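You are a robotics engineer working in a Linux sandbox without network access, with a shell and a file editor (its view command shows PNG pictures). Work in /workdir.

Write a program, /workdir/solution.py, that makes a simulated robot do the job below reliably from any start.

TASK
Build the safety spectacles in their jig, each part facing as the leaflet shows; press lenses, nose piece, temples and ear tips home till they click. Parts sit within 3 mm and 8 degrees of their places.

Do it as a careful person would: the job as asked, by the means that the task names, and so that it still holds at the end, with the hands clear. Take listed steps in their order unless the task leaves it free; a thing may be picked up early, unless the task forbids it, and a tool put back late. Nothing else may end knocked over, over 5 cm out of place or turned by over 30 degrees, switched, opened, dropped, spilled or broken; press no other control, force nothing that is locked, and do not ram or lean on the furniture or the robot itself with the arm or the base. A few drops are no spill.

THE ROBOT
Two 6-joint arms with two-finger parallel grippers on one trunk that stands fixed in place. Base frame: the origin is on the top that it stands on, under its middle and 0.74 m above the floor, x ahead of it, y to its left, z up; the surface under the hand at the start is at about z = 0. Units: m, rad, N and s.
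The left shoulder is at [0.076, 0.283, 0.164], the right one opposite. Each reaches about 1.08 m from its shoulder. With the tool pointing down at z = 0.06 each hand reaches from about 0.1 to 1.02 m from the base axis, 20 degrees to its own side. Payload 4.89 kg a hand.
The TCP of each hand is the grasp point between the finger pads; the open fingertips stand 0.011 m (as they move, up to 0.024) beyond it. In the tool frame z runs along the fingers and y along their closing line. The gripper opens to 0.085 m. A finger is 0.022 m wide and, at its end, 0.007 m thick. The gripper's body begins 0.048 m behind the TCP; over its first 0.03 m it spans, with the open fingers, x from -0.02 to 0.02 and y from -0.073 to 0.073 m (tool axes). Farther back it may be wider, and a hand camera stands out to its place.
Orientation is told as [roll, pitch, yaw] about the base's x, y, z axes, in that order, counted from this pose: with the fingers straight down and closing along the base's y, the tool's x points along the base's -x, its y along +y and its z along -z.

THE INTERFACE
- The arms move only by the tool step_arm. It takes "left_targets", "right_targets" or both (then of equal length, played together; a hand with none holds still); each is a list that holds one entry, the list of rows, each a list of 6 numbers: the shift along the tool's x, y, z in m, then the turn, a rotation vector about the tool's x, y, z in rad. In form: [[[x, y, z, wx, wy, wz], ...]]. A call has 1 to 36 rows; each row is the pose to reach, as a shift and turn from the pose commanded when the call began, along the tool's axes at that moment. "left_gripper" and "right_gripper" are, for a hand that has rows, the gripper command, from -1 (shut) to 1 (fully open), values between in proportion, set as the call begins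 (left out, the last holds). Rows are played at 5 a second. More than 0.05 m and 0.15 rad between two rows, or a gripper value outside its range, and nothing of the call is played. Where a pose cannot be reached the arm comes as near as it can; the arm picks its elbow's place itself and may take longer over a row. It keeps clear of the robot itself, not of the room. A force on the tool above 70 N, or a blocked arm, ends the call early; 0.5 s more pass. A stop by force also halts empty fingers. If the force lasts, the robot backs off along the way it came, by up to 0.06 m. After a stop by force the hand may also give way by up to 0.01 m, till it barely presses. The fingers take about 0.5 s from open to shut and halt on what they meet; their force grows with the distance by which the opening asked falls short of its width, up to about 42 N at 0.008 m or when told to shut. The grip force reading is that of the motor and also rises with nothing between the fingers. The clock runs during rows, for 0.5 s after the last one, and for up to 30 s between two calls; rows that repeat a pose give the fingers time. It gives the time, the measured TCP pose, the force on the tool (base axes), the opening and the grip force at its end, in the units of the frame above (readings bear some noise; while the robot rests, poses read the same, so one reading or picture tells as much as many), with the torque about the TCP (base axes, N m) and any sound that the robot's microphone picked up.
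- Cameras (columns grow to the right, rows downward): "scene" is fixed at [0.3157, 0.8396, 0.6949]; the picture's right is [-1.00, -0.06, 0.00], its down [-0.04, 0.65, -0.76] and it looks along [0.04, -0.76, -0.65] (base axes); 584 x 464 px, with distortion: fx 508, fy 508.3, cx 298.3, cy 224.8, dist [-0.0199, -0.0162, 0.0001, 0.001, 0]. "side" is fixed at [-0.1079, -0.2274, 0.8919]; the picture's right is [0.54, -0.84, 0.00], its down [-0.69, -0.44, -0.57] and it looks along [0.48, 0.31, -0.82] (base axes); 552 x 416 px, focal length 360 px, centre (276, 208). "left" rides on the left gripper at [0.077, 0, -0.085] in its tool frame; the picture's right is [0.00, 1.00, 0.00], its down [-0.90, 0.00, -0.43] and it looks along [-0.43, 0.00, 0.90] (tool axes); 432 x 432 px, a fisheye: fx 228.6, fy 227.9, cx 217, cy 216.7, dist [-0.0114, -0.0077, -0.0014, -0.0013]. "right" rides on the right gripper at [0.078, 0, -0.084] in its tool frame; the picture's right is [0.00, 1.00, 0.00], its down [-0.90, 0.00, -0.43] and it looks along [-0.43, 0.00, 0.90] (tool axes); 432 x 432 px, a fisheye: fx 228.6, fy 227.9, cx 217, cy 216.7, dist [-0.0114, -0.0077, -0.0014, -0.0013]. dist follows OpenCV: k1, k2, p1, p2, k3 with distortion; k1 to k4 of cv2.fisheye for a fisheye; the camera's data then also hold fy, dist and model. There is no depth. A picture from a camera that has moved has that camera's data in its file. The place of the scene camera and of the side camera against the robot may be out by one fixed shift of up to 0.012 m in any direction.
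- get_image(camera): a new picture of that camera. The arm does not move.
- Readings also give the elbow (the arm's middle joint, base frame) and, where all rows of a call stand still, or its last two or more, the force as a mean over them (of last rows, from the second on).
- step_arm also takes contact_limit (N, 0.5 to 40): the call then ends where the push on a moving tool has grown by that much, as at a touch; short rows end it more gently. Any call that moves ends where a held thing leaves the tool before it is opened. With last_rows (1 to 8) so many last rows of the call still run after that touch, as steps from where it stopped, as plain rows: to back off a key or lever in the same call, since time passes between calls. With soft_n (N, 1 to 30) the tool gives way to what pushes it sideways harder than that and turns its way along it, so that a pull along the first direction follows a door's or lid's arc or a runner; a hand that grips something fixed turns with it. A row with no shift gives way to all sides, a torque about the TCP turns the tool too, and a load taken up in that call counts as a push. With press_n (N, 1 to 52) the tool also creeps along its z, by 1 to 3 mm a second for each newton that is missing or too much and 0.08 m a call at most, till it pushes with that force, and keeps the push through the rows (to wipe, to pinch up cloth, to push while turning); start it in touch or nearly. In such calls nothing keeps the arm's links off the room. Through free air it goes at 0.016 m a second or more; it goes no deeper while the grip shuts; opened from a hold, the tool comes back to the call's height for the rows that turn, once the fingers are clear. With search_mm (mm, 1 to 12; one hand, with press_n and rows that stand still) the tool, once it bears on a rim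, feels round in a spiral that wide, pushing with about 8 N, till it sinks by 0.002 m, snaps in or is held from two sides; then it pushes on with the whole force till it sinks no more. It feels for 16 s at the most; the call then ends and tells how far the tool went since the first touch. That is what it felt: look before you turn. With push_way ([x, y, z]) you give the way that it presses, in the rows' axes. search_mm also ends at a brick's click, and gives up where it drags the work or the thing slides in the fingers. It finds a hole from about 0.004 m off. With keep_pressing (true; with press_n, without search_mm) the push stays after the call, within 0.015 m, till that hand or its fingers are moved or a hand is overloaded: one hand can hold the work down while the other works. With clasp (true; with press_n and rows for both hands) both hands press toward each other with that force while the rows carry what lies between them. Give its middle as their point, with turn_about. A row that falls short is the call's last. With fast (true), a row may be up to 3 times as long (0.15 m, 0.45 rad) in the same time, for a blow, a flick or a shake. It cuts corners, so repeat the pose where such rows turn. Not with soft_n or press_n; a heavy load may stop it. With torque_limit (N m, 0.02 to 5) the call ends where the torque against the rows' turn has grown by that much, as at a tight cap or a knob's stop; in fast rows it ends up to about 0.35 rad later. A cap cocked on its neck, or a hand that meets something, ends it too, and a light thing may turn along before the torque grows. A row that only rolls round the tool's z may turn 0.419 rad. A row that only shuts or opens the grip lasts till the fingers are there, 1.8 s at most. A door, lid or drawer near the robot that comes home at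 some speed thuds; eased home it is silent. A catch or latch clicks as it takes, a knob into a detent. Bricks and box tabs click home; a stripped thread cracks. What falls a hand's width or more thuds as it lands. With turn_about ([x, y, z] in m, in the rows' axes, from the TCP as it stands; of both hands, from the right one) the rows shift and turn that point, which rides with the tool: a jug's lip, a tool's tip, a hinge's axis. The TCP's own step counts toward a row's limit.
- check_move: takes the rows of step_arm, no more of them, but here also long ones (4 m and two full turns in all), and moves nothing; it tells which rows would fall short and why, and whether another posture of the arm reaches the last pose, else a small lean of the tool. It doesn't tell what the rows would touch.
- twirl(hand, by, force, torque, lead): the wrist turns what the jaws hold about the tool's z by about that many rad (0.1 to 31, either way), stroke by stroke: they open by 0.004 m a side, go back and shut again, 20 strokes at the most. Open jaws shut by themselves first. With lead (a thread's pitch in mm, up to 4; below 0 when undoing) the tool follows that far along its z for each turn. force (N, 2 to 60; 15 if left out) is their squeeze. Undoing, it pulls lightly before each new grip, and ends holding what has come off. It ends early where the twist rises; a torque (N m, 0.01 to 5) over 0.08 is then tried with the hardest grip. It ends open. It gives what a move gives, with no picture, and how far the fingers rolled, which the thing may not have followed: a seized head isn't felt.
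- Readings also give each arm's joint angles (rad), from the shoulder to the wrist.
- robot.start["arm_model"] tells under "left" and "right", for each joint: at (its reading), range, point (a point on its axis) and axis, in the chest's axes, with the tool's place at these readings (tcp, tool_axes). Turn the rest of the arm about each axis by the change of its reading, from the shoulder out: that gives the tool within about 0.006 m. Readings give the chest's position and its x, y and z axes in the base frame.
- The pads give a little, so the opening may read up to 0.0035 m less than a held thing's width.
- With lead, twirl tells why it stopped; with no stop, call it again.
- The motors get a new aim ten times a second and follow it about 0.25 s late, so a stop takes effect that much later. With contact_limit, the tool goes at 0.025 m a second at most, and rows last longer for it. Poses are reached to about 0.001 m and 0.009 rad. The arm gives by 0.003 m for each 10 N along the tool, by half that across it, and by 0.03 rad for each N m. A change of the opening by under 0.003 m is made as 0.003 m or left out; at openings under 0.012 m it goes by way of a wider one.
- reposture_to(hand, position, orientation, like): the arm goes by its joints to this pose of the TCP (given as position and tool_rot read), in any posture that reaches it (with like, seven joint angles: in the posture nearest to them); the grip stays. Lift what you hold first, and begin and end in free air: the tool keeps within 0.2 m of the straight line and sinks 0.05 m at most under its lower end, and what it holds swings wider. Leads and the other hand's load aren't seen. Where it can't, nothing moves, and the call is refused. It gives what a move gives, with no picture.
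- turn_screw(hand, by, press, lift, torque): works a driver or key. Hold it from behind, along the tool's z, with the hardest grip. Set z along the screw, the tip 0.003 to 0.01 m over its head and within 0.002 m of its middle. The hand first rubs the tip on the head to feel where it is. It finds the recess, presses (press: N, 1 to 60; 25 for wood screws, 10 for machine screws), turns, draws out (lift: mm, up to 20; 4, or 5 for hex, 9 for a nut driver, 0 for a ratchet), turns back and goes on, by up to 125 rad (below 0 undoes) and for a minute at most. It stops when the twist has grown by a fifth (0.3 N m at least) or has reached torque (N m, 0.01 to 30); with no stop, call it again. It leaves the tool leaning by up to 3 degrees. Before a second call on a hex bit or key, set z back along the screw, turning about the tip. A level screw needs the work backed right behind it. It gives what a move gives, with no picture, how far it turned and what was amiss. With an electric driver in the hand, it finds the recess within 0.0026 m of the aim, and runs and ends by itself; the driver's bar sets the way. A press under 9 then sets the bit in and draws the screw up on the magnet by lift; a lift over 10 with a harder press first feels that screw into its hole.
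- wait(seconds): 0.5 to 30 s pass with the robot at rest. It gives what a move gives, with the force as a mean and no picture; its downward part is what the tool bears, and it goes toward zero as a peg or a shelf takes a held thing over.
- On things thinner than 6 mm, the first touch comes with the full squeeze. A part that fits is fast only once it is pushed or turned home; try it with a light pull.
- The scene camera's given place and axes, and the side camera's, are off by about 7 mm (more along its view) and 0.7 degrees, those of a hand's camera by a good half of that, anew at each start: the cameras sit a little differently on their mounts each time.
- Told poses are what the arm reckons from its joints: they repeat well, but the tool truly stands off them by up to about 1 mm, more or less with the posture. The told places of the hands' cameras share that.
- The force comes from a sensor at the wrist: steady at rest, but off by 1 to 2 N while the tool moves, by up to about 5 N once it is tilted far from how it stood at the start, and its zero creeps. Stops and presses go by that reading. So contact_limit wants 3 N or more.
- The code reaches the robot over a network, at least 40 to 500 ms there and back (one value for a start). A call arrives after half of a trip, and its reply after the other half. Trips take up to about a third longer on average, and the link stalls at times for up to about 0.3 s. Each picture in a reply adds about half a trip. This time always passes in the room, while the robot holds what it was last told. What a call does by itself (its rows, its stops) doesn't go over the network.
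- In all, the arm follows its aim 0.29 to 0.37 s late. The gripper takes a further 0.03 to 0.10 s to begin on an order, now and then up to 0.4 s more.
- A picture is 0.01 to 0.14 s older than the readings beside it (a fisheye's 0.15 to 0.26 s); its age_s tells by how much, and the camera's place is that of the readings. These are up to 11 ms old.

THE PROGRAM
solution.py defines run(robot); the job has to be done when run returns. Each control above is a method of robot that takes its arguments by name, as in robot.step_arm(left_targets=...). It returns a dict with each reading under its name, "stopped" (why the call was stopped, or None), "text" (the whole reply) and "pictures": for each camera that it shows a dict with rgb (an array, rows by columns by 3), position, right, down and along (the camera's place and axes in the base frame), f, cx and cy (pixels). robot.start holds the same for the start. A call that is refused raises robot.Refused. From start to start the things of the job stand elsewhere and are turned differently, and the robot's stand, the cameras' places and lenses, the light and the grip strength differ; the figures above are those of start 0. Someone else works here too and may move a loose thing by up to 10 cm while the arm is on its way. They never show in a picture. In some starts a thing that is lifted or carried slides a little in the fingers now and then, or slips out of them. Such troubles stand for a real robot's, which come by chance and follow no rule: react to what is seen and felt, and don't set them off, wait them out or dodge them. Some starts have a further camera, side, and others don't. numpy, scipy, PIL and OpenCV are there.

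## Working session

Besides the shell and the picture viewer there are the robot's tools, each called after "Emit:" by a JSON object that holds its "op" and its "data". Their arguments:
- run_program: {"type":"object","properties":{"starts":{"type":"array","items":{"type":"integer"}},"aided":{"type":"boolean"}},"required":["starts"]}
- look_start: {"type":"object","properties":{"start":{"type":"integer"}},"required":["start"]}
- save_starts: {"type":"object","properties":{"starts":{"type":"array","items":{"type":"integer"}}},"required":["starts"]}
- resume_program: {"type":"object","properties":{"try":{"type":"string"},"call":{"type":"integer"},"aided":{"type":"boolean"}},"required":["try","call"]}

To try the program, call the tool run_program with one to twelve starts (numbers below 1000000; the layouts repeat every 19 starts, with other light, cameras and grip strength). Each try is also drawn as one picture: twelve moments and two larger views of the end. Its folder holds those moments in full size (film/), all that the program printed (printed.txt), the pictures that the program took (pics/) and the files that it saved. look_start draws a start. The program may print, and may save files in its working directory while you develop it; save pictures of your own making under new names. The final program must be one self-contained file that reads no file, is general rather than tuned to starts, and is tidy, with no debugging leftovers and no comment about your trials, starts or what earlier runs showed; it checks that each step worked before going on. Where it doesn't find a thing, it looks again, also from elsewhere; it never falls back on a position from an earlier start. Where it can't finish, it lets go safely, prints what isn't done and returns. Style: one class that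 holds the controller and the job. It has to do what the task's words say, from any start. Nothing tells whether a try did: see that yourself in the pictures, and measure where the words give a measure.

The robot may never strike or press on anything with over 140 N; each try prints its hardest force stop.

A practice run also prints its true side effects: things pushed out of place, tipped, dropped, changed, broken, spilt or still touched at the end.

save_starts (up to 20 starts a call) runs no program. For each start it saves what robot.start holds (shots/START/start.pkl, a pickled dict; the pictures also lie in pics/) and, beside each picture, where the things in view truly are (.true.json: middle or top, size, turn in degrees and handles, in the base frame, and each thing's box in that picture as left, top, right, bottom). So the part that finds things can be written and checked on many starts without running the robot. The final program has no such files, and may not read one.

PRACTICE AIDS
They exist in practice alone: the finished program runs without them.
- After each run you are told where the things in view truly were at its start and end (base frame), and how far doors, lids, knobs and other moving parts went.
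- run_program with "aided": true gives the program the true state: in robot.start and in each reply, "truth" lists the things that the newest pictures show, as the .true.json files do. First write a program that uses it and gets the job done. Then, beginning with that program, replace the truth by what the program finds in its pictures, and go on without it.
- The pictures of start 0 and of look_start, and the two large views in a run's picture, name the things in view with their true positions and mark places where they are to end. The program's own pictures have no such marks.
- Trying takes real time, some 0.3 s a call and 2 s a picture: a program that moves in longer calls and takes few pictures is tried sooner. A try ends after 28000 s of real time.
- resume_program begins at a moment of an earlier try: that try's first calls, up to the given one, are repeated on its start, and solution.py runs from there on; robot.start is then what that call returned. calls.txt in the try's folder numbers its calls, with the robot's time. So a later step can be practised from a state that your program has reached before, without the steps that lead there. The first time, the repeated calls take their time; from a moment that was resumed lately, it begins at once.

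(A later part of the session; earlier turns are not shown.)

```bash
cd /workdir; sed -n 1,440p src/40_robot.py
```

```text
# ---------------------------------------------------------------- the robot and its job

class SpectacleBuilder:
    """Finds the parts with the hand cameras and builds them into the frame, one by one.

    A step that goes wrong raises RuntimeError; build then looks at the table again and repeats it.
    """

    def __init__(self, robot):
        self.robot, self.reading = robot, robot.start
        chest = np.array(robot.start["chest position"])
        self.arms = {hand: arm_build(robot.start["arm_model"][hand], chest) for hand in HANDS}
        self.aims = {hand: self.tool(hand) for hand in HANDS}
        self.openings = {hand: WIDEST for hand in HANDS}
        self.mounts = {hand: np.eye(4) for hand in HANDS}
        self.things, self.frame, self.jig, self.held = [], None, None, None
        self.clutter = solids(np.eye(4), [block(300, 900, -900, 900, 0, 268)])
        self.refused, self.mirages, self.doubted = [], [], np.eye(4)
        self.snapped, self.surveys, self.random = False, 0, np.random.default_rng(0)

    # ------------------------------------------------------------ moving

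    def tool(self, hand):
        axes = Rotation.from_euler("xyz", self.reading[hand + "_tool_rot"]).as_matrix()
        return pose(self.reading[hand + "_position"], axes) @ DOWN

    def force(self, hand):
        """The upward force on a tool."""
        return self.reading[hand + "_contact_force"][2]

    def rows(self, hand, poses):
        """Poses as the rows of a call, with turns that run on past half a turn."""
        rows = [untwist(inverse(self.aims[hand]) @ T) for T in poses]
        for before, row in zip(rows, rows[1:]):
            whole = 2 * np.pi * row[3:] / (norm(row[3:]) + 1e-12)
            row[3:] = min((row[3:] + count * whole for count in (0, -1, 1)), key=lambda one: norm(one - before[3:]))
        return {hand + "_targets": [[row.tolist() for row in rows]]}

    def play(self, hand, poses, **limits):
        """Plays poses as rows and tells whether they ran to their end without a stop."""
        for first in range(0, len(poses), 20):
            some = poses[first:first + 20]
            self.reading = self.robot.step_arm(
                **self.rows(hand, some), **{hand + "_gripper": 2 * self.openings[hand] / WIDEST - 1}, **limits)
            for sound in re.findall(r"\b(snap|pop)\b", self.reading["text"]):
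                self.snapped = sound == "snap"
            short = "out of reach" in self.reading["text"] and gap(self.tool(hand), some[-1])[0] > 0.003
            self.aims[hand] = self.tool(hand) if self.reading["stopped"] or short else some[-1]
            self.check_hold()
            if self.reading["stopped"]:
                return False
            if short:
                raise RuntimeError(f"the {hand} hand cannot get there")
        return True

    def check_hold(self):
        plan = self.held
        if plan and not self.snapped and (self.reading[plan.hand + "_width"] < 0.5 * plan.width
                                          or "left the tool" in (self.reading["stopped"] or "")):
            self.forget(plan.part)
            self.held = None
            raise RuntimeError(f"the {plan.part.kind} slipped out of the fingers")

    def move(self, hand, poses):
        """Plays poses in free air and checks that the tool arrives."""
        done = self.play(hand, poses + poses[-1:] * 2)
        distance, angle = gap(self.tool(hand), poses[-1])
        if distance > 0.003:
            self.aims[hand] = self.tool(hand)
        if not done or distance > 0.015 or angle > 3:
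            raise RuntimeError(f"the {hand} hand was held up on its way")

    def line(self, hand, T, stride=0.015):
        self.move(hand, straight(self.aims[hand], T, stride))

    def rise(self, hand, height, stride=0.01):
        self.line(hand, shift(z=height) @ self.aims[hand], stride)

    def feel(self, hand, T, stride, force=4):
        """Moves straight to T and tells whether a touch ended the move before."""
        return not self.play(hand, straight(self.aims[hand], T, stride) + [T], contact_limit=force)

    def descend(self, hand, T, height):
        """Feels its way from where the tool reads to a height over T, which takes up the joints' play."""
        self.aims[hand] = self.tool(hand)
        return self.feel(hand, shift(z=height) @ T, 0.004)

    def set_fingers(self, hand, opening):
        if opening != self.openings[hand]:
            self.openings[hand] = opening
            self.play(hand, [self.aims[hand]] * 3)

    # ------------------------------------------------------------ keeping clear

    def boxes(self, *skipped):
        """Boxes round all that is known to stand on the table."""
        return [box for thing in self.things if not any(thing is other for other in skipped)
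                for box in solids(thing.pose, BULK[thing.kind])]

    def body(self, hand, T, opening):
        return np.concatenate([link_balls(posture(self.arms[hand], T).links), carry(T, hand_balls(opening))])

    def space(self, hand, *skipped, other_at=None):
        """What a hand has to keep clear of, with the other hand at other_at or where it is."""
        other = OTHER[hand]
        table = solids(np.eye(4), [block(-100, 1200, -1200, 1200, -100, 0)])
        body = self.body(other, self.aims[other] if other_at is None else other_at, self.openings[other])
        return SimpleNamespace(hand=hand, pack=packed(table + TRUNK + self.clutter + self.boxes(*skipped)),
                               other=np.concatenate([body[body[:, 3] > 0.005], body[::23]]))

    def room(self, space, T, balls):
        """How much nearer to anything a hand's balls at T and its arm might be; below zero if too near."""
        arm = posture(self.arms[space.hand], T)
        if arm.room < 0 or any(hand == space.hand and norm((T - bad)[:3, 3]) < 0.012 and norm(T - bad) < 0.3
                               for hand, bad in self.refused):
            return -0.05
        hand, wrist, upper = carry(T, balls), link_balls(arm.links[5:]), link_balls(arm.links[2:5])
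        moving = np.concatenate([hand[hand[:, 3] > 0.005], wrist])
        return min(clearance(hand, space.pack), clearance(np.concatenate([wrist, upper]), space.pack) - 0.003,
                   apart(moving, link_balls(arm.links[:3])) - 0.028, clearance(moving, POLE_PACK) - 0.026,
                   apart(np.concatenate([moving, upper]), space.other) - 0.03, 0.2 * (arm.room - 0.04))

    def route(self, space, end, balls, margin=0.012):
        """Poses that lead a hand to end, clear of everything and permitted by the robot, or None."""
        arm, start = self.arms[space.hand], self.aims[space.hand]
        ends = [(T[:3, 3], self.room(space, T, balls)) for T in (start, end)]

        def needed(T):
            return min([margin] + [room - 0.001 + max(0.12, -12 * room) * max(0, norm(T[:3, 3] - place) - 0.02)
                                  for place, room in ends])

        def through(*stops):
            way = [stops[0]]
            for stop in stops[1:]:
                if max(gap(way[-1], stop)) > 1e-4:
                    way += swing(arm, way[-1], stop)[:-1] + [stop]
            fine = [T for before, after in zip(way, way[1:]) for T in straight(before, after, 0.02)]
            clear = all(self.room(space, T, balls) >= needed(T) for first in (2, 0, 1, 3) for T in fine[first::4])
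            return way if clear else None

        def ways():
            top = max(start[2, 3], end[2, 3])
            for height in (top, top + 0.04, top + 0.09, max(top, 0.26), max(top, 0.34)):
                yield through(start, *(shift(z=height - T[2, 3]) @ T for T in (start, end)), end)
            random, trees = self.random, ([[start]], [[end]])
            for side in (0, 1) * 100:
                branch = trees[side][-1 - int(len(trees[side]) * random.random() ** 2)]
                outward = (0.36, -0.15 * arm.side, 0.3) - branch[-1][:3, 3]
                step = [*(random.normal(0, 0.04, 3) + 0.6 * random.random() * outward),
                        *random.normal(0, 0.25, 3) * random.integers(2)]
                if leg := through(branch[-1], nudge(branch[-1], step)):
                    trees[side].append(branch + leg[1:])
                    other = min(trees[1 - side], key=lambda way: norm(way[-1] - leg[-1]) - 0.02 * len(way))
                    if link := through(leg[-1], other[-1]):
                        yield (trees[side][-1] + link[1:] + other[-2::-1])[::1 - 2 * side]

        if ends[1][1] < -0.002:
            return None
        found = (way[1:] or [end] for way in ways() if way)
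        return next((way for way in itertools.islice(found, 6) if self.permitted(space.hand, way)), None)

    def permitted(self, hand, poses):
        """Asks the robot whether it would play poses, and remembers the first that it would not."""
        poses = poses[::-1][::(len(poses) + 35) // 36][::-1]
        refusal = re.search(r"row (\d+):", self.robot.check_move(**self.rows(hand, poses))["text"])
        if refusal:
            self.refused.append((hand, poses[int(refusal[1]) - 1]))
        return not refusal

    def travel(self, hand, T, required=True):
        """Takes a hand, with what it holds, to T by a clear way and tells whether there was one."""
        space, balls = self.space(hand), hand_balls(self.openings[hand])
        if self.held and self.held.hand == hand:
            kind = self.held.part.kind
            points = apply(inverse(self.held.tool), skin(kind)[::5])
            sagged = points - SAG[kind] * T[2, :3]
            balls = np.concatenate([hand_balls(self.held.width), specks(points), specks(sagged)])
            space = self.space(hand, self.held.part)
        for margin in (0.012, 0.008, 0.005, 0.003, 0.003) if required else (0.012,):
            if way := self.route(space, T, balls, margin):
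                self.move(hand, way)
                return True
        if required:
            raise RuntimeError(f"no clear way for the {hand} hand")
        return False

    def parking(self, hand, part=None):
        """Where a hand waits while the other one deals with a part."""
        near = part and norm((centre(part.kind, part.pose) - self.arms[hand].base)[:2]) < 0.33
        return (TUCKED if near else PARKED)[hand]

    def park(self, hand, part=None):
        T = self.parking(hand, part)
        if gap(self.aims[hand], T)[0] > 0.02 and not self.travel(hand, T, required=False):
            self.travel(OTHER[hand], PARKED[OTHER[hand]])
            self.travel(hand, T)

    # ------------------------------------------------------------ looking

    def look(self, hand):
        """A view from a hand's camera; fingers that hold a part are left to screens."""
        picture = self.robot.get_image(camera=hand)["pictures"][hand]
        balls = {side: self.body(side, self.tool(side), self.reading[side + "_width"]) for side in HANDS}
        if self.held:
            balls[self.held.hand] = balls[self.held.hand][balls[self.held.hand][:, 3] > 0.005]
        view = make_view(picture, np.concatenate([TRUNK_BALLS, *balls.values()]))
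        view.hand = hand
        self.settle([view])
        return view

    def screens(self, *skipped):
        """Boxes round all that may hide something from a camera."""
        fingers = solids(self.tool(self.held.hand), finger_blocks(self.held.width)) if self.held else []
        return self.boxes(*skipped) + TRUNK + fingers

    def settle(self, views):
        """Brings views into line with what is known of the cameras and the plates."""
        for view in views:
            seat_view(view, self.mounts[view.hand])
            shade_view(view, self.all_of("jig", "holder", "lens rest"))

    def all_of(self, *kinds, built=None):
        return [thing for thing in self.things if thing.kind in kinds and built in (None, thing.seat is not None)]

    def add(self, kind, T):
        self.things.append(SimpleNamespace(kind=kind, pose=T, seat=None, score=1.0))
        return self.things[-1]

    def forget(self, part):
        self.things = [thing for thing in self.things if thing is not part]

    def look_round(self, hand, thing, count, earlier=(), face=None, distance=0.13, slants=(12, 32, 50)):
        """Close views of a thing from well spread directions, by choice along the axis face."""
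        self.set_fingers(hand, WIDEST)
        space, balls, screens = self.space(hand), hand_balls(WIDEST), self.screens(thing)
        target, points = centre(thing.kind, thing.pose), skin(thing.kind)
        points = apply(thing.pose, points[::len(points) // 60])
        options, views = [], []
        for yaw, slant, farther in itertools.product(range(-180, 180, 30), slants, (0, 0.05, 0.11)):
            T = hand_pose(target, yaw, slant - 17)
            back = apply(turn("z", yaw) @ turn("y", -slant), (0, 0, 1.0))
            T[:3, 3] += back * (distance + farther) - T[:3, :3] @ CAMERA
            if self.room(space, T, balls) > 0.012:
                blocked = hidden(apply(T, CAMERA), points, screens).mean()
                facing = 0 if face is None else min(abs(back @ face), 0.6)
                options.append((T, back, facing - 5 * farther - 1.5 * blocked))
        seen_from = [view.camera[:3, 3] - target for view in earlier]

        def worth(option):
            T, back, merit = option
            novelty = min([1.1] + [np.arccos(np.clip(back @ way / norm(way), -1, 1)) for way in seen_from])
            rolls = [posture(self.arms[hand], one).joints[5] for one in (T, self.aims[hand])]
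            return merit + novelty - 0.05 * abs(rolls[0] - rolls[1])

        for _ in range(count + 6):
            if options and len(views) < count:
                T, back, _ = options.pop(int(np.argmax([worth(option) for option in options])))
                if self.travel(hand, T, required=False):
                    views.append(self.look(hand))
                    seen_from.append(back)
        return views

    def overview(self):
        """Views of the whole table from above by both hands, from other places each time."""
        views, aside = [], (0.0, 0.04, -0.04)[self.surveys % 3]
        self.surveys += 1
        for hand in sorted(HANDS, key=lambda hand: self.aims[hand][2, 3]):
            self.park(OTHER[hand])
            side = -self.arms[hand].side
            for x, y, yaw, lean in ((0.36, 0.36, 0, -15), (0.27, 0.1, -20, -5), (0.42, 0.1, -165, -8),
                                    (0.42, 0.3, -135, -12)):
                T = hand_pose((x + aside / 2, side * (y - aside), 0.3), side * (yaw + 400 * abs(aside)), lean)
                if self.travel(hand, T, required=False):
                    self.set_fingers(hand, WIDEST)
                    views.append(self.look(hand))
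        return views

    def calibrate(self, hand, views):
        """Finds how a camera sits on its hand, from its views of the frame."""
        views = [view for view in views if view.hand == hand]
        shape, T = SHAPES["frame"], self.frame.pose
        found = fit(shape, "blue", T, views, freedom(T, (15, 15, 0, 0, 0, 5)), (), (14, 10, 7, 5, 3, 2, 2),
                    [0.005, 0.005, 0.01, 0.01, 0.01, 0.01])
        self.note("calib", found, self.frame)
        if found.support < 0.4:
            raise RuntimeError(f"the {hand} camera does not see the frame clearly")
        self.mounts[hand] = self.mounts[hand] @ found.mount
        self.place_frame(found.pose)
        self.settle(views)

    def place_frame(self, T):
        self.frame.pose, self.jig.pose = T, T @ shift(z=-JIG_HEIGHT)
        for thing in self.things:
            if thing.seat is not None:
                thing.pose = T @ thing.seat

    def get_bearings(self):
        """Finds the frame, calibrates both cameras on it and takes stock of the table."""
        self.things = []
        views = self.overview()
        self.frame, self.jig = self.add("frame", np.eye(4)), self.add("jig", np.eye(4))
        for hand in HANDS:
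            own = [view for view in views if view.hand == hand]
            self.frame.pose = find_frame(own)
            self.calibrate(hand, own)
        self.take_stock(views)
        for hand in HANDS[::-1]:
            self.park(OTHER[hand])
            views += self.look_round(hand, self.frame, 4, distance=0.125)
            self.calibrate(hand, views)
        self.take_stock(views)

    def take_stock(self, views):
        """Finds the leaflet, the plates, the loose parts and other obstacles in views of the table."""
        earlier = self.all_of(*HOLDS, built=False)
        self.things = [self.frame, self.jig] + self.all_of(*HOLDS, built=True)
        leaflet = self.add("leaflet", find_leaflet(views))
        taken = solids(self.jig.pose, BULK["jig"][:1])
        taken += solids(leaflet.pose @ turn("x", 27), [block(-220, 220, 0, 400, 0, 1)])
        plates = []
        for _ in range(3):
            score, T = find_plate(views, taken)
            found = fit(SHAPES["holder"][:1], "solid", T, views, freedom(T, (5, 5, 0, 0, 0, 3)), self.boxes())
            plates.append((score + found.support, found.pose))
            taken += solids(T, BULK["holder"][:1])
        plates = [T for _, T in sorted(plates, key=lambda plate: -plate[0])[:2]]
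        for kind, T in zip(("lens rest", "holder"), sorted(plates, key=lambda T: creaminess(views, T))):
            self.add(kind, self.facing_on(T))
        self.settle(views)
        for kind in ("lens", "ear tip", "nose piece", "temple", "side shield"):
            wanted = sum(step == kind for step, _ in STEPS) - len(self.all_of(kind))
            if wanted:
                found = self.search(kind, views, (*TABLE[0], 0.002), TABLE[1], 0.004)
                found = distinct(kind, found + [(0.45, part.pose) for part in earlier if part.kind == kind])
                found = [(score - 0.3 * sum(step == kind and norm(centre(kind, T) - place) < 0.02
                                            for step, place in self.mirages), T) for score, T in found]
                for score, T in sorted(found, key=lambda one: -one[0])[:wanted]:
                    self.add(kind, T).score = score
        self.clutter = find_clutter([without(view, "solid", self.things, ()) for view in views]) + self.backdrop()

    def backdrop(self):
        """A box over all that lies behind the leaflet, where the hands have nothing to do."""
        return solids(shift(x=self.all_of("leaflet")[0].pose[0, 3]), [block(190, 700, -900, 900, 0, 330)])

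    def facing_on(self, T):
        """Of the two headings of a thing that looks alike from both ends, that nearer to the frame's."""
        return T if T[:3, 0] @ self.frame.pose[:3, 0] > 0 else T @ turn("z", 180)

    def sockets(self, kind):
        """The poses in which the holder keeps parts of a kind."""
        return [holder.pose @ socket for holder in self.all_of("holder") for socket in SOCKETS.get(kind, ())]

    def search(self, kind, views, low, high, step, skipped=None):
        """Scored poses, best first, at which the views show a part that is not known yet."""
        colour = COLOURS[kind]
        akin = [thing for thing in self.things if thing is not skipped and COLOURS.get(thing.kind) in AKIN[colour]]
        views = [without(view, colour, akin, self.all_of("leaflet")) for view in views]
        boxes = self.screens(skipped)
        sockets = self.sockets(kind)
        stands = [(T @ turn("z", yaw), bonus) for T in sockets for yaw, bonus in ((0, 0.1), (180, 0.05))]
        stands += [(skipped.pose, 0.0)] if skipped else []

        def inside(T):
            return ((T[:2, 3] > low[:2]) & (T[:2, 3] < high[:2])).all()

        standing = [apply(T, skin(kind)[::4]) for T in sockets if inside(T)]
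        likely = [lump for lump in lumps(views, colour, low, (*high[:2], TALLEST[kind]), step, boxes)
                  if np.ptp(lump, axis=0).max() < 0.05 + np.ptp(skin(kind), axis=0).max()
                  and (kind == "temple" or self.supported(kind, lump))
                  and all(norm((lump.mean(0) - arm.base)[:2]) > 0.1 for arm in self.arms.values())]
        found = [recognise(kind, lump, step, views, boxes, stands) for lump in likely[:16] + standing]
        if kind == "side shield":
            found += [find_sleeve(views, temple.pose, self.screens(skipped, temple))
                      for temple in self.all_of("temple", built=True) if inside(temple.pose)
                      and all(gap(temple.pose, other.pose)[0] > 0.01 for other in self.all_of(kind, built=True))]
        return distinct(kind, [(score, T) for score, T in found
                               if score > 0.3 and self.supported(kind, apply(T, skin(kind)))])

    def supported(self, kind, points):
        """Whether a part's points reach down to the table or a fixture, or else hang on a temple."""
        temples = [box for temple in self.all_of("temple") for box in solids(temple.pose, BULK["temple"])]
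        return points[:, 2].min() < 0.048 or kind != "temple" and within(points, temples, 0.006).any()

    def examine(self, hand, part):
        """Measures a loose part in close views, which it returns."""
        kind, middle, views = part.kind, centre(part.kind, part.pose), []
        face = part.pose[:3, 0] if kind in ("side shield", "temple", "ear tip") else None
        reach, distance = (0.075, 0.17) if kind == "temple" else (0.05, 0.13)
        for count in (3, 2):
            views += self.look_round(hand, part, count, views, face, distance)
            found = self.search(kind, views, (*(middle[:2] - reach), 0.001), middle + reach, 0.0025, part)
            found = [(score - 4 * norm(centre(kind, T) - middle), score, T) for score, T in found if score > 0.55]
            if found:
                _, part.score, part.pose = max(found, key=lambda one: one[0])
                self.refine(part, views)
                return views
        self.forget(part)
        self.mirages.append((kind, middle))
        raise RuntimeError(f"the {kind} is not where it was seen")

    def refine(self, part, views):
        """Fits a loose part's pose closely to views.

        One that is all but level is taken to rest on its support, and one in the holder to share its heading.
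        """
        kind, T = part.kind, part.pose
        middle, (angle, rest) = pose(centre(kind, T)), rest_angle(kind, T)
        lean, swivel = (0.3 if angle < 5 else 4), 4
        if angle < 5:
            T = middle @ twist([0, 0, 0, *np.cross(T[:3, :3] @ RESTS[kind][rest][2, :3], (0, 0, 1))]) @ inverse(middle) @ T
            for socket in self.sockets(kind):
                off = (heading(socket) - heading(T) + 90) % 180 - 90
                if gap(socket, T)[0] < 0.012 and abs(off) < 12:
                    T, swivel = T @ turn("z", off), 0.2
        part.pose = fit(SHAPES[kind], COLOURS[kind], T, views, freedom(T, (2, 2, 2, lean, lean, swivel), middle),
                        self.screens(part), (4, 3, 2, 2)).pose

    def fit_frame(self, views):
        """Fits the frame and its temples, which have a little play in the jig, to views."""
        T, temples = in_jig(self.frame.pose), self.all_of("temple", built=True)
        shape = SHAPES["frame"] + [apply(temple.seat, piece) for temple in temples for piece in SHAPES["temple"]]
        lean = 0.3 if temples else 0.1
        found = fit(shape, "striped", T, views, freedom(T, (1.5, 1.5, 0.7, lean, lean, 0.7)),
                    self.screens(self.frame, self.jig, *temples), (6, 4, 2, 2))
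        self.note("frame", found, self.frame)
        if found.count > 100 and found.support < 0.07:
            raise RuntimeError("the frame is not where it was")
        return found.pose

    # ------------------------------------------------------------ choosing a grip

    def passable(self, space, T, opening, height):
        """Whether a hand can come straight down to T from a height."""
        balls = hand_balls(opening)
        return all(self.room(space, shift(z=z) @ T, balls) > 0.0004
                   for z in np.linspace(0, height, int(height / 0.02) + 2))

    def choose_grip(self, part, start, ends, height, spaces, options):
```

```bash
cd /workdir; sed -n 440,916p src/40_robot.py
```

```text
    def choose_grip(self, part, start, ends, height, spaces, options):
        """The best hand and grip of the options to take a part from start and lower it from a height to an end."""
        def cost(option):
            grip, roll, spare, end = option
            return (grip.cost + roll / 900 - 100 * spare + gap(start, end)[1] / 900 + 5 * (end - ends[0])[2, 3]
                    + sum(((180 - tilt(T @ grip.tool)) / 40) ** 2 for T in (start, end)))

        failures = collections.Counter()
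        for option in sorted(itertools.product(options, (0, 180), (2 * SPARE, SPARE), ends), key=cost):
            grip, roll, spare, end = option
            tool, short = grip.tool @ turn("z", roll), (end - ends[0])[2, 3]
            for space in spaces:
                key = space.hand, grip.group, roll, spare, id(end)
                if failures[key] < 3:
                    opening, release = (wide_enough(part.kind, T, grip, extra) for T, extra in ((start, spare), (end, SPARE)))
                    if (self.passable(space, start @ tool, opening, APPROACH[part.kind])
                            and self.passable(space, end @ tool, release, height - short)):
                        return SimpleNamespace(
                            hand=space.hand, part=part, tool=tool, width=grip.width, opening=opening, release=release,
                            end=end, short=short, height=height - short, low=start[2, :3] @ grip.up > 0.9,
                            cost=cost(option), building=True)
                    failures[key] += 1
        return None

    def table_poses(self, part, goal, rest):
        """Poses on free spots of the table in which a part could rest on its way to the goal."""
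        kind, size = part.kind, np.ptp(skin(part.kind), axis=0).max()
        around = packed(TRUNK + self.clutter + self.boxes(part))
        spots = [spot for spot in lattice((0.18, -0.34, 0.03), (0.46, 0.34, 0.03), 0.04).reshape(-1, 3)
                 if clearance(np.array([[*spot, 0.01 + size / 2]]), around) > 0.03]
        spots.sort(key=lambda spot: norm(2 * spot - goal[:3, 3] - part.pose[:3, 3])
                   - 4 * clearance(np.array([[*spot[:2], 0.1, 0.09]]), around))
        for spot, yaw in itertools.product(spots[:15:3], (0, 45, -45, 90, -90, 135, -135, 180)):
            T = turn("z", heading(goal) + yaw) @ rest
            T[:3, 3] = (spot - centre(kind, T)) * [1, 1, 0]
            yield shift(z=-apply(T, skin(kind))[:, 2].min()) @ T

    def plan(self, part, goal, hands):
        """A grip that takes a part to its goal or, failing that, to a better place to take it from."""
        kind, start = part.kind, shift(z=0.0012) @ part.pose
        height = RIM[kind] + SAG[kind] + 0.03
        spaces = [self.space(hand, part, other_at=self.parking(OTHER[hand], part)) for hand in hands]
        pack, goal = spaces[0].pack, shift(z=CATCH[kind] * (kind == "lens")) @ goal
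        builders = roomy(kind, goal, [grip for grip in grips(kind) if grip.builds], pack)
        ends = [goal] + {"lens": [goal @ turn("z", 180)], "side shield": [shift(z=0.04) @ goal]}.get(kind, [])
        direct = self.choose_grip(part, start, ends, height, spaces, roomy(kind, start, builders, pack))
        if direct:
            return direct
        takers, rests = roomy(kind, start, grips(kind), pack), RESTS[kind][kind not in STANDING:]
        swivel = turn("z", self.random.uniform(-90, 90))
        detours = [(rest, True) for rest in rests] + [
            (swivel @ rest, False) for rest in sorted(rests, key=lambda rest: -rest[2, 2])]
        for rest, last in detours:
            for T in self.table_poses(part, goal, rest):
                now, later = roomy(kind, T, takers, pack), roomy(kind, T, builders, pack)
                if not now or last and not later:
                    break
                first = self.choose_grip(part, start, [T], 0.03 + SAG[kind], spaces, now)
                if first and (not last or self.choose_grip(part, T, ends, height, spaces, later)):
                    first.building = False
                    return first
        return None

    def confirm(self, plan):
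        """Whether the hand has a way, which the robot permits, to both ends of a plan."""
        self.set_fingers(plan.hand, plan.opening)
        space = self.space(plan.hand, plan.part)
        for T, opening, height in ((plan.part.pose @ plan.tool, plan.opening, APPROACH[plan.part.kind]),
                                   (plan.end @ plan.tool, plan.release, plan.height)):
            way = self.route(space, shift(z=height) @ T, hand_balls(opening))
            if way is None or not self.permitted(plan.hand, way + straight(way[-1], T)):
                self.refused.append((plan.hand, T))
                return False
        return True

    # ------------------------------------------------------------ handling

    def last_look(self, plan, views):
        """Takes the hand over a part and checks that it still lies as in the views; a doubt counts once for a place."""
        part, before = plan.part, plan.part.pose
        self.travel(plan.hand, shift(z=APPROACH[part.kind]) @ before @ plan.tool)
        view = self.look(plan.hand)
        there = fit(SHAPES[part.kind], COLOURS[part.kind], before, [view], freedom(before, (1.5, 1.5, 0.5, 1, 1, 2)),
                    self.screens(part), (4, 2))
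        self.note("there", there, part)
        if there.count <= 20 or there.support > (0.15 if part.kind == "side shield" else 0.35):
            self.refine(part, views + [view])
        elif gap(self.doubted, before)[0] > 0.003:
            self.doubted = before
            self.forget(part)
            raise RuntimeError(f"the {part.kind} has moved")

    def pick(self, plan):
        """Lowers the open fingers round a part, down to the table if it lies flat, and grips it."""
        hand, part = plan.hand, plan.part
        target, height = part.pose @ plan.tool, APPROACH[part.kind]
        plan.idle = self.force(hand)
        if self.descend(hand, target, 0.002 + 0.002 * plan.low) or self.feel(hand, shift(z=-0.003 * plan.low) @ target, 0.001):
            if self.height_over(hand, target) > 0.002:
                self.rise(hand, height)
                raise RuntimeError(f"the fingers met something by the {part.kind}")
        self.set_fingers(hand, 0.0)
        width = self.reading[hand + "_width"]
        self.note("grip", width=width, height=self.height_over(hand, target))
        if abs(width - plan.width) > min(0.003, 0.5 * plan.width):
            self.set_fingers(hand, plan.opening)
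            self.rise(hand, height)
            raise RuntimeError(f"the grip on the {part.kind} missed")
        plan.tool, plan.origin = centred(inverse(part.pose) @ self.tool(hand), plan.tool, plan.width), part.pose
        self.held = plan

    def lift(self):
        """Lifts the gripped part; if it sticks, it is lowered again and let go."""
        plan = self.held
        hand, kind, start = plan.hand, plan.part.kind, self.aims[plan.hand]
        self.rise(hand, 0.035, 0.006)
        if plan.idle - self.force(hand) > 2.7:
            self.feel(hand, start, 0.002, 10)
            self.let_go(APPROACH[kind])
            raise RuntimeError(f"the {kind} did not come along freely")
        if APPROACH[kind] > 0.035:
            self.rise(hand, APPROACH[kind] - 0.035)

    def shoves(self, part):
        """Ways to push a part toward open ground with the shut fingers, best first: hand, start pose and step."""
        points = apply(part.pose, skin(part.kind))
        middle, around = points.mean(0), packed(TRUNK + self.clutter + self.boxes(part))

        def openness(step):
            return clearance(specks(points[::5] + step), around)

        def cost(step):
            outside = np.maximum(np.abs((middle + step)[:2] - (0.33, 0)) - (0.12, 0.28), 0)
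            return 0.1 * norm(step) + 0.5 * norm(outside) - min(openness(step), 0.03)

        least, own = min(openness(0), 0.002) - 0.002, packed(solids(part.pose, BULK[part.kind]))
        steps = [apply(turn("z", yaw), (length, 0, 0)) for yaw in range(0, 360, 10) for length in (0.025, 0.05, 0.08)]
        steps = [step for step in steps if all(openness(share * step) > least for share in np.arange(1, 9) / 8)]
        spaces = [self.space(hand, part, other_at=self.parking(OTHER[hand], part))
                  for hand in sorted(HANDS, key=lambda hand: norm(self.arms[hand].base - middle))]
        for lean, step, level, yaw in itertools.product((0, -25, 25), sorted(steps, key=cost)[:30],
                                                        (points[:, 2].min() + 0.002, middle[2]), (90, -90, 0, 180)):
            way = step / norm(step)
            start = hand_pose((*middle[:2], level + 0.011 * np.sin(np.radians(abs(lean)))),
                              np.degrees(np.arctan2(way[1], way[0])) + yaw, lean) @ shift(z=-finger_reach(0.0))
            while min(clearance(carry(shift(z=z) @ start, finger_balls(0.0)), own) for z in (0, 0.015, 0.03)) < 0.003:
                start = shift(*-0.002 * way) @ start
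            for space in spaces:
                if all(self.passable(space, shift(*share * step) @ start, 0.0, 0.04) for share in (0, 1, 0.7, 0.35)):
                    yield space.hand, start, step

    def shove(self, part):
        """Pushes a part that cannot be gripped out into the open; tells whether there was a way."""
        for hand, start, step in itertools.islice(self.shoves(part), 4):
            self.park(OTHER[hand], part)
            self.set_fingers(hand, 0.0)
            if self.travel(hand, shift(z=0.04) @ start, required=False):
                self.note("shove", x=step[0], y=step[1])
                if not self.feel(hand, shift(z=0.005) @ start, 0.005) and not self.feel(hand, start, 0.001):
                    self.feel(hand, shift(*step) @ start, 0.005)
                    part.pose = shift(*(self.tool(hand) - start)[:2, 3]) @ part.pose
                    self.line(hand, shift(*-0.003 * step / norm(step)) @ self.aims[hand])
                self.rise(hand, 0.04)
                return True
        return False

    def let_go(self, height):
        """Opens the fingers a little and leaves straight up."""
        plan, self.held = self.held, None
        plan.part.pose = self.tool(plan.hand) @ inverse(plan.tool)
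        self.set_fingers(plan.hand, plan.release)
        self.rise(plan.hand, height)

    def set_down(self, T):
        """Lowers the held part onto the place T and lets go of it; an upright rod goes back into its holder."""
        plan = self.held
        hand, kind, target = plan.hand, plan.part.kind, T @ plan.tool
        upright = kind not in STANDING and tilt(T) < 20
        self.travel(hand, shift(z=(0.045 if upright else 0.03) + SAG[kind]) @ target)
        if not (upright and kind == "temple" and any(height < 0.02 for height in self.peck(target, 0.024, PECKS))):
            self.feel(hand, shift(z=0.005) @ target, 0.005)
        self.feel(hand, shift(z=-0.007) @ target, 0.001)
        self.let_go(APPROACH[kind])

    def seat_pose(self, kind, seat):
        """Where a part belongs: shields and tips follow the temple that they go on."""
        if kind in ("side shield", "ear tip"):
            temple = min(self.all_of("temple", built=True), key=lambda one: norm((one.seat - seat)[:2, 3]))
            return temple.pose @ inverse(temple.nominal) @ seat
        return self.frame.pose @ seat

    def fit_held(self, views, spread, starts=((0, 0, 0),)):
        """Fits the held part to views, letting it slide and swivel between the pads.

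        Each start is so many mm aside, mm down and degrees round from where the part was gripped.
        """
        plan = self.held
        kind, pads = plan.part.kind, self.tool(plan.hand) @ shift(z=finger_reach(plan.width) - 0.004)
        akin = [thing for thing in self.all_of(kind) if thing is not plan.part]
        views, results = [without(view, COLOURS[kind], (), akin) for view in views], []
        down = -MM * pads[2, :3] * (1, 0, 1)
        for aside, drop, angle in starts:
            T = pads @ pose(drop * down + aside * np.cross((0, 1, 0), down)) @ turn("y", angle) @ inverse(pads) @ plan.part.pose
            ways = freedom(T, (spread[0], 0.5, spread[0], 0.2, spread[1], 0.2), pads)
            results.append(fit(SHAPES[kind], COLOURS[kind], T, views, ways, self.screens(plan.part), (6, 4, 2, 2)))
        return max(results, key=lambda found: (2 * found.support - 1) * found.count)

    def hover(self, seat):
        """Brings the held part over its seat."""
        plan = self.held
        kind = plan.part.kind
        self.travel(plan.hand, shift(z=RIM[kind] + max(0.028, SAG[kind] + 0.02)) @ self.seat_pose(kind, seat) @ plan.tool)
        plan.part.pose = self.tool(plan.hand) @ inverse(plan.tool)

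    def watch(self, seat):
        """Measures from the side, with the other hand's camera, whether the held part has slid between the pads."""
        plan = self.held
        self.hover(seat)
        watcher, tool = OTHER[plan.hand], self.tool(plan.hand)
        waiting = self.aims[watcher]
        views = self.look_round(watcher, plan.part, 2, (), tool[:3, 1], 0.17, (50, 65))
        if views:
            agreement = shift(*(self.frame.pose - self.fit_frame(views))[:3, 3])
            for view in views:
                view.camera = agreement @ view.camera
            drops = range(-8, 33, 8) if SAG[plan.part.kind] else (-4, 0, 4)
            steady = self.fit_held(views, (1, 1))
            slid = self.fit_held(views, (4, 5), itertools.product((0,), drops, range(-24, 25, 8)))
            self.note("still", steady, plan.part)
            self.note("watch", slid, plan.part)
            if slid.support > max(0.4, steady.support + 0.08):
                plan.tool = inverse(slid.pose) @ tool
            self.travel(watcher, waiting)

    def line_up(self, seat):
        """Measures the held part and the frame under it with the hand's own camera; gives the tool's goal."""
        plan = self.held
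        hand, part = plan.hand, plan.part
        self.hover(seat)
        views = [self.look(hand)]
        self.place_frame(self.fit_frame(views))
        steady = self.fit_held(views, (0.15, 0.15) if part.kind == "lens" else (0.5, 0.4))
        slid = self.fit_held(views, (3, 5), itertools.product((0, -4, 4), (0, 4), (0, -7, 7)))
        self.note("held", steady, part)
        self.note("slid", slid, part)
        found = slid if slid.support > steady.support + 0.15 else steady
        if found.support > 0.4:
            plan.tool = inverse(found.pose) @ self.tool(hand)
        return self.seat_pose(part.kind, seat) @ plan.tool

    def height_over(self, hand, goal):
        return self.tool(hand)[2, 3] - goal[2, 3]

    def press(self, hand, travel, most=50):
        """Pushes down harder and harder till a click is heard, then takes the push off again by feel."""
        start, idle = self.aims[hand], self.force(hand)

        def push():
            return self.force(hand) - idle

        depth = travel + 0.004
        while not self.snapped and depth < travel + 0.03 and push() < most:
            deeper = shift(z=-depth) @ start
            if not self.play(hand, straight(self.aims[hand], deeper, 0.002) + [deeper]):
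                break
            depth += min(0.003, (most + 5 - push()) * 0.0003)
        self.note("press", push=push(), sunk=self.height_over(hand, start))
        for _ in range(5):
            if push() > 3:
                self.play(hand, [shift(z=0.00025 * push()) @ self.aims[hand]] * 2)
        self.aims[hand] = self.tool(hand)

    def press_on_top(self, hand, part):
        """Presses a part that lies in its seat with the shut fingers, held as upright as there is room for."""
        top, space = apply(part.pose, (0, 0, skin(part.kind)[:, 2].max())), self.space(hand, part)
        yaw = np.degrees(np.arctan2(-self.aims[hand][0, 1], self.aims[hand][1, 1]))
        self.set_fingers(hand, 0.0)
        for lean, swivel in itertools.product((0, 10, -10, 20, -20), (0, 45, -45, 90, -90, 180)):
            target = hand_pose(top, yaw + swivel, lean) @ shift(z=-finger_reach(0.0))
            above = shift(z=0.012) @ target
            if self.passable(space, shift(z=0.002) @ target, 0.0, 0.03) and self.travel(hand, above, required=False):
                for _ in range(3):
                    self.feel(hand, shift(z=-0.004) @ target, 0.001)
                    self.press(hand, CATCH[part.kind])
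                    self.line(hand, above, 0.008)
                    if self.snapped:
                        break
                return self.rise(hand, 0.03)

    def peck(self, goal, rim, spots):
        """Lowers the held part on one spot after another round goal; yields the height at which it stops."""
        hand, highest = self.held.hand, rim
        along = goal[:3, 1] * [1, 1, 0] / norm(goal[:2, 1])
        for number, (u, v) in enumerate(spots):
            spot = shift(*(u * np.cross(along, (0, 0, 1)) + v * along) * MM) @ goal
            if number:
                above = shift(z=highest + 0.004) @ spot
                self.play(hand, straight(self.aims[hand], shift(z=(above - self.aims[hand])[2, 3]) @ self.aims[hand],
                                         0.003) + [above] * 2)
            if number or not self.descend(hand, goal, rim + 0.004):
                self.feel(hand, shift(z=rim - 0.012) @ spot, 0.001)
            self.note("peck", u=u * MM, v=v * MM, height=self.height_over(hand, goal))
            highest = max(highest, self.height_over(hand, goal))
            yield self.height_over(hand, goal)

    def find_mouth(self, goal, spots, limit):
        """Feels for the mouth of its seat with the held part; gives up at a touch more than limit over the rim."""
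        kind, highest = self.held.part.kind, 0.0
        mouth = shift(*self.frame.pose[:3, 1] * 0.0026 * (kind == "side shield")) @ goal
        for height in self.peck(mouth, RIM[kind], spots):
            if self.snapped or height < max(INSIDE[kind], highest - 0.003):
                return True
            if height > RIM[kind] + limit:
                break
            highest = max(highest, height)
        return False

    def insert(self, seat):
        """Takes the held part home, by sight and by touch; the other hand helps to look if that fails."""
        hand, kind = self.held.hand, self.held.part.kind
        for attempt, (count, limit, force) in enumerate(((7, 0.008, 35), (12, 0.008, 50), (len(PECKS), 0.04, 50))):
            if attempt and kind in ("temple", "side shield"):
                self.watch(seat)
            goal = self.line_up(seat)
            if self.find_mouth(goal, PECKS[:count], limit) and self.push_in(goal, force):
                return self.finish(seat)
            self.rise(hand, 0.02, 0.003)
        raise RuntimeError(f"the {kind} does not go in")

    def push_in(self, goal, force=50):
        """Takes the held part on from the mouth of its seat, and tells whether the fingers are to let go.

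        A shield or a tip that is on its temple is let go of even if it sticks: a pull would lift the frame.
        """
        plan = self.held
        hand, kind = plan.hand, plan.part.kind
        if kind == "side shield":
            if not any(self.feel(hand, shift(z=height) @ goal, 0.005, 10) for height in (0.075, plan.short + 0.005)
                       if self.height_over(hand, goal) > height):
                self.feel(hand, shift(z=plan.short - 0.002) @ goal, 0.001, 6)
            self.note("slide", height=self.height_over(hand, goal))
        elif kind not in STANDING:
            self.press(hand, CATCH[kind], force)
        entered = -0.005 < self.height_over(hand, goal) < INSIDE[kind] + 0.002 * (kind == "side shield")
        return self.snapped or kind in ("lens", "nose piece") or kind != "temple" and entered

    def finish(self, seat):
        """Lets go of the part in its seat, presses it if it has not clicked yet, and checks that it sits there."""
        hand, part = self.held.hand, self.held.part
        self.let_go({"lens": 0.015, "temple": 0.065}.get(part.kind, 0.045))
        part.pose = self.seat_pose(part.kind, seat)
        if part.kind in ("lens", "nose piece") and not self.snapped:
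            self.press_on_top(hand, part)
        if part.kind == "side shield":
            self.examine(hand, part)
            self.note("shield", SimpleNamespace(pose=part.pose, support=part.score, count=0),
                      SimpleNamespace(kind=part.kind, pose=self.seat_pose(part.kind, seat)))
            if not self.in_mouth(part, seat, 0.0045):
                raise RuntimeError("the side shield is not down on its temple")
        elif not self.snapped:
            raise RuntimeError(f"the {part.kind} did not click")
        self.count_in(hand, part, seat)

    def in_mouth(self, part, seat, height):
        """Whether a part lies in line with its seat and at most a height over it."""
        off = inverse(self.seat_pose(part.kind, seat)) @ part.pose
        return norm(off[:2, 3]) < 0.004 and off[2, 3] < height and gap(off, np.eye(4))[1] < 20

    def count_in(self, hand, part, seat):
        """Takes a part as built in. A temple is measured, for the parts that go on it."""
        part.pose = self.seat_pose(part.kind, seat)
        part.nominal, part.seat = seat, inverse(self.frame.pose) @ part.pose
        if part.kind == "temple":
            views = self.look_round(hand, part, 2, (), part.pose[:3, 0], 0.17)
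            self.place_frame(self.fit_frame(views))
            found = fit(SHAPES["temple"], "striped", part.pose, views,
                        freedom(part.pose, (0.2, 0.2, 0.3, 0.5, 0.5, 0.5)), self.screens(part), (5, 3, 2))
            self.note("temple", found, part)
            part.pose, part.seat = found.pose, inverse(self.frame.pose) @ found.pose

    def note(self, *what, **more):
        pass

    # ------------------------------------------------------------ the job

    def choose_part(self, kind, seat):
        """The loose part for a seat: the one that leaves the shorter way for its twin."""
        seats = [self.frame.pose @ other for step, other in self.steps_left() if step == kind]
        loose = self.all_of(kind, built=False)
        if not loose:
            raise RuntimeError(f"no {kind} is to be seen")
        return min(loose, key=lambda part: norm((part.pose - seats[0])[:3, 3]) - norm((part.pose - seats[-1])[:3, 3])
                   + (part.score < 0.6) - self.in_mouth(part, seat, RIM[kind]))

    def do_step(self, kind, seat):
        """Builds one part in, by way of other places on the table if it lies awkwardly."""
        self.snapped, self.refused = False, []
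        part, looker, views = self.choose_part(kind, seat), None, []
        for _ in range(16):
            goal = self.seat_pose(kind, seat)
            hands = sorted(HANDS, key=lambda hand: norm(self.arms[hand].base - (part.pose + goal)[:3, 3] / 2)
                           - (hand == looker))
            plan = self.plan(part, goal, hands)
            hand = plan.hand if plan else hands[0]
            if hand != looker:
                self.park(OTHER[hand], part)
                looker, views = hand, self.examine(hand, part)
                if kind == "side shield" and self.in_mouth(part, seat, 0.0045):
                    return self.count_in(hand, part, seat)
            elif plan is None:
                if not self.shove(part):
                    break
                looker = None
            elif self.confirm(plan):
                self.note("plan", plan, part)
                waiting = plan.building and gap(plan.end, goal)[1] < 90 and self.in_mouth(part, seat, INSIDE[kind])
                self.last_look(plan, views)
                self.pick(plan)
                if waiting:
                    self.line(hand, shift(z=self.height_over(hand, goal @ plan.tool)) @ goal @ plan.tool, 0.002)
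                    if self.push_in(goal @ plan.tool):
                        return self.finish(seat)
                self.lift()
                if plan.building:
                    return self.insert(seat if gap(plan.end, goal)[1] < 90 else seat @ turn("z", 180))
                self.set_down(plan.end)
                looker = None
        raise RuntimeError(f"no grip takes the {kind} to its seat")

    def put_back(self):
        """Puts a held part back where it came from or, failing that, down where it is."""
        try:
            self.set_down(self.held.origin)
        except RuntimeError:
            if self.held:
                self.feel(self.held.hand, shift(z=-0.3) @ self.aims[self.held.hand], 0.004)
                self.let_go(0.05)

    def clear_away(self):
        """Empties both hands and takes them out of the way."""
        if self.held:
            self.put_back()
        for hand in sorted(HANDS, key=lambda hand: -self.aims[hand][2, 3]):
            if gap(self.aims[hand], PARKED[hand])[0] > 0.02 and not self.travel(hand, PARKED[hand], required=False):
                self.feel(hand, shift(z=np.clip(0.25 - self.aims[hand][2, 3], 0.01, 0.1)) @ self.aims[hand], 0.005, 10)
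                self.park(hand)

    def steps_left(self):
        return STEPS[len(self.all_of(*HOLDS, built=True)):]

    def build(self):
        """Does the leaflet's steps in their order, and takes stock of the table again after any trouble."""
        troubles, known, stale = 0, False, False
        while troubles < PATIENCE and self.steps_left():
            kind, seat = self.steps_left()[0]
            try:
                if not known:
                    self.get_bearings()
                elif stale:
                    self.clear_away()
                    self.take_stock(self.overview())
                known, stale = True, False
                self.do_step(kind, seat)
            except (RuntimeError, ValueError, self.robot.Refused) as trouble:
                self.note("trouble", trouble)
                print(f"{kind}: {trouble}")
                troubles, stale = troubles + 1, True
        try:
            self.clear_away()
        except (RuntimeError, self.robot.Refused) as trouble:
            print(f"the hands are not parked: {trouble}")
        left = [kind for kind, _ in self.steps_left()]
        print("not done: " + ", ".join(left) if left else "the spectacles are built")


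def run(robot):
    SpectacleBuilder(robot).build()
```

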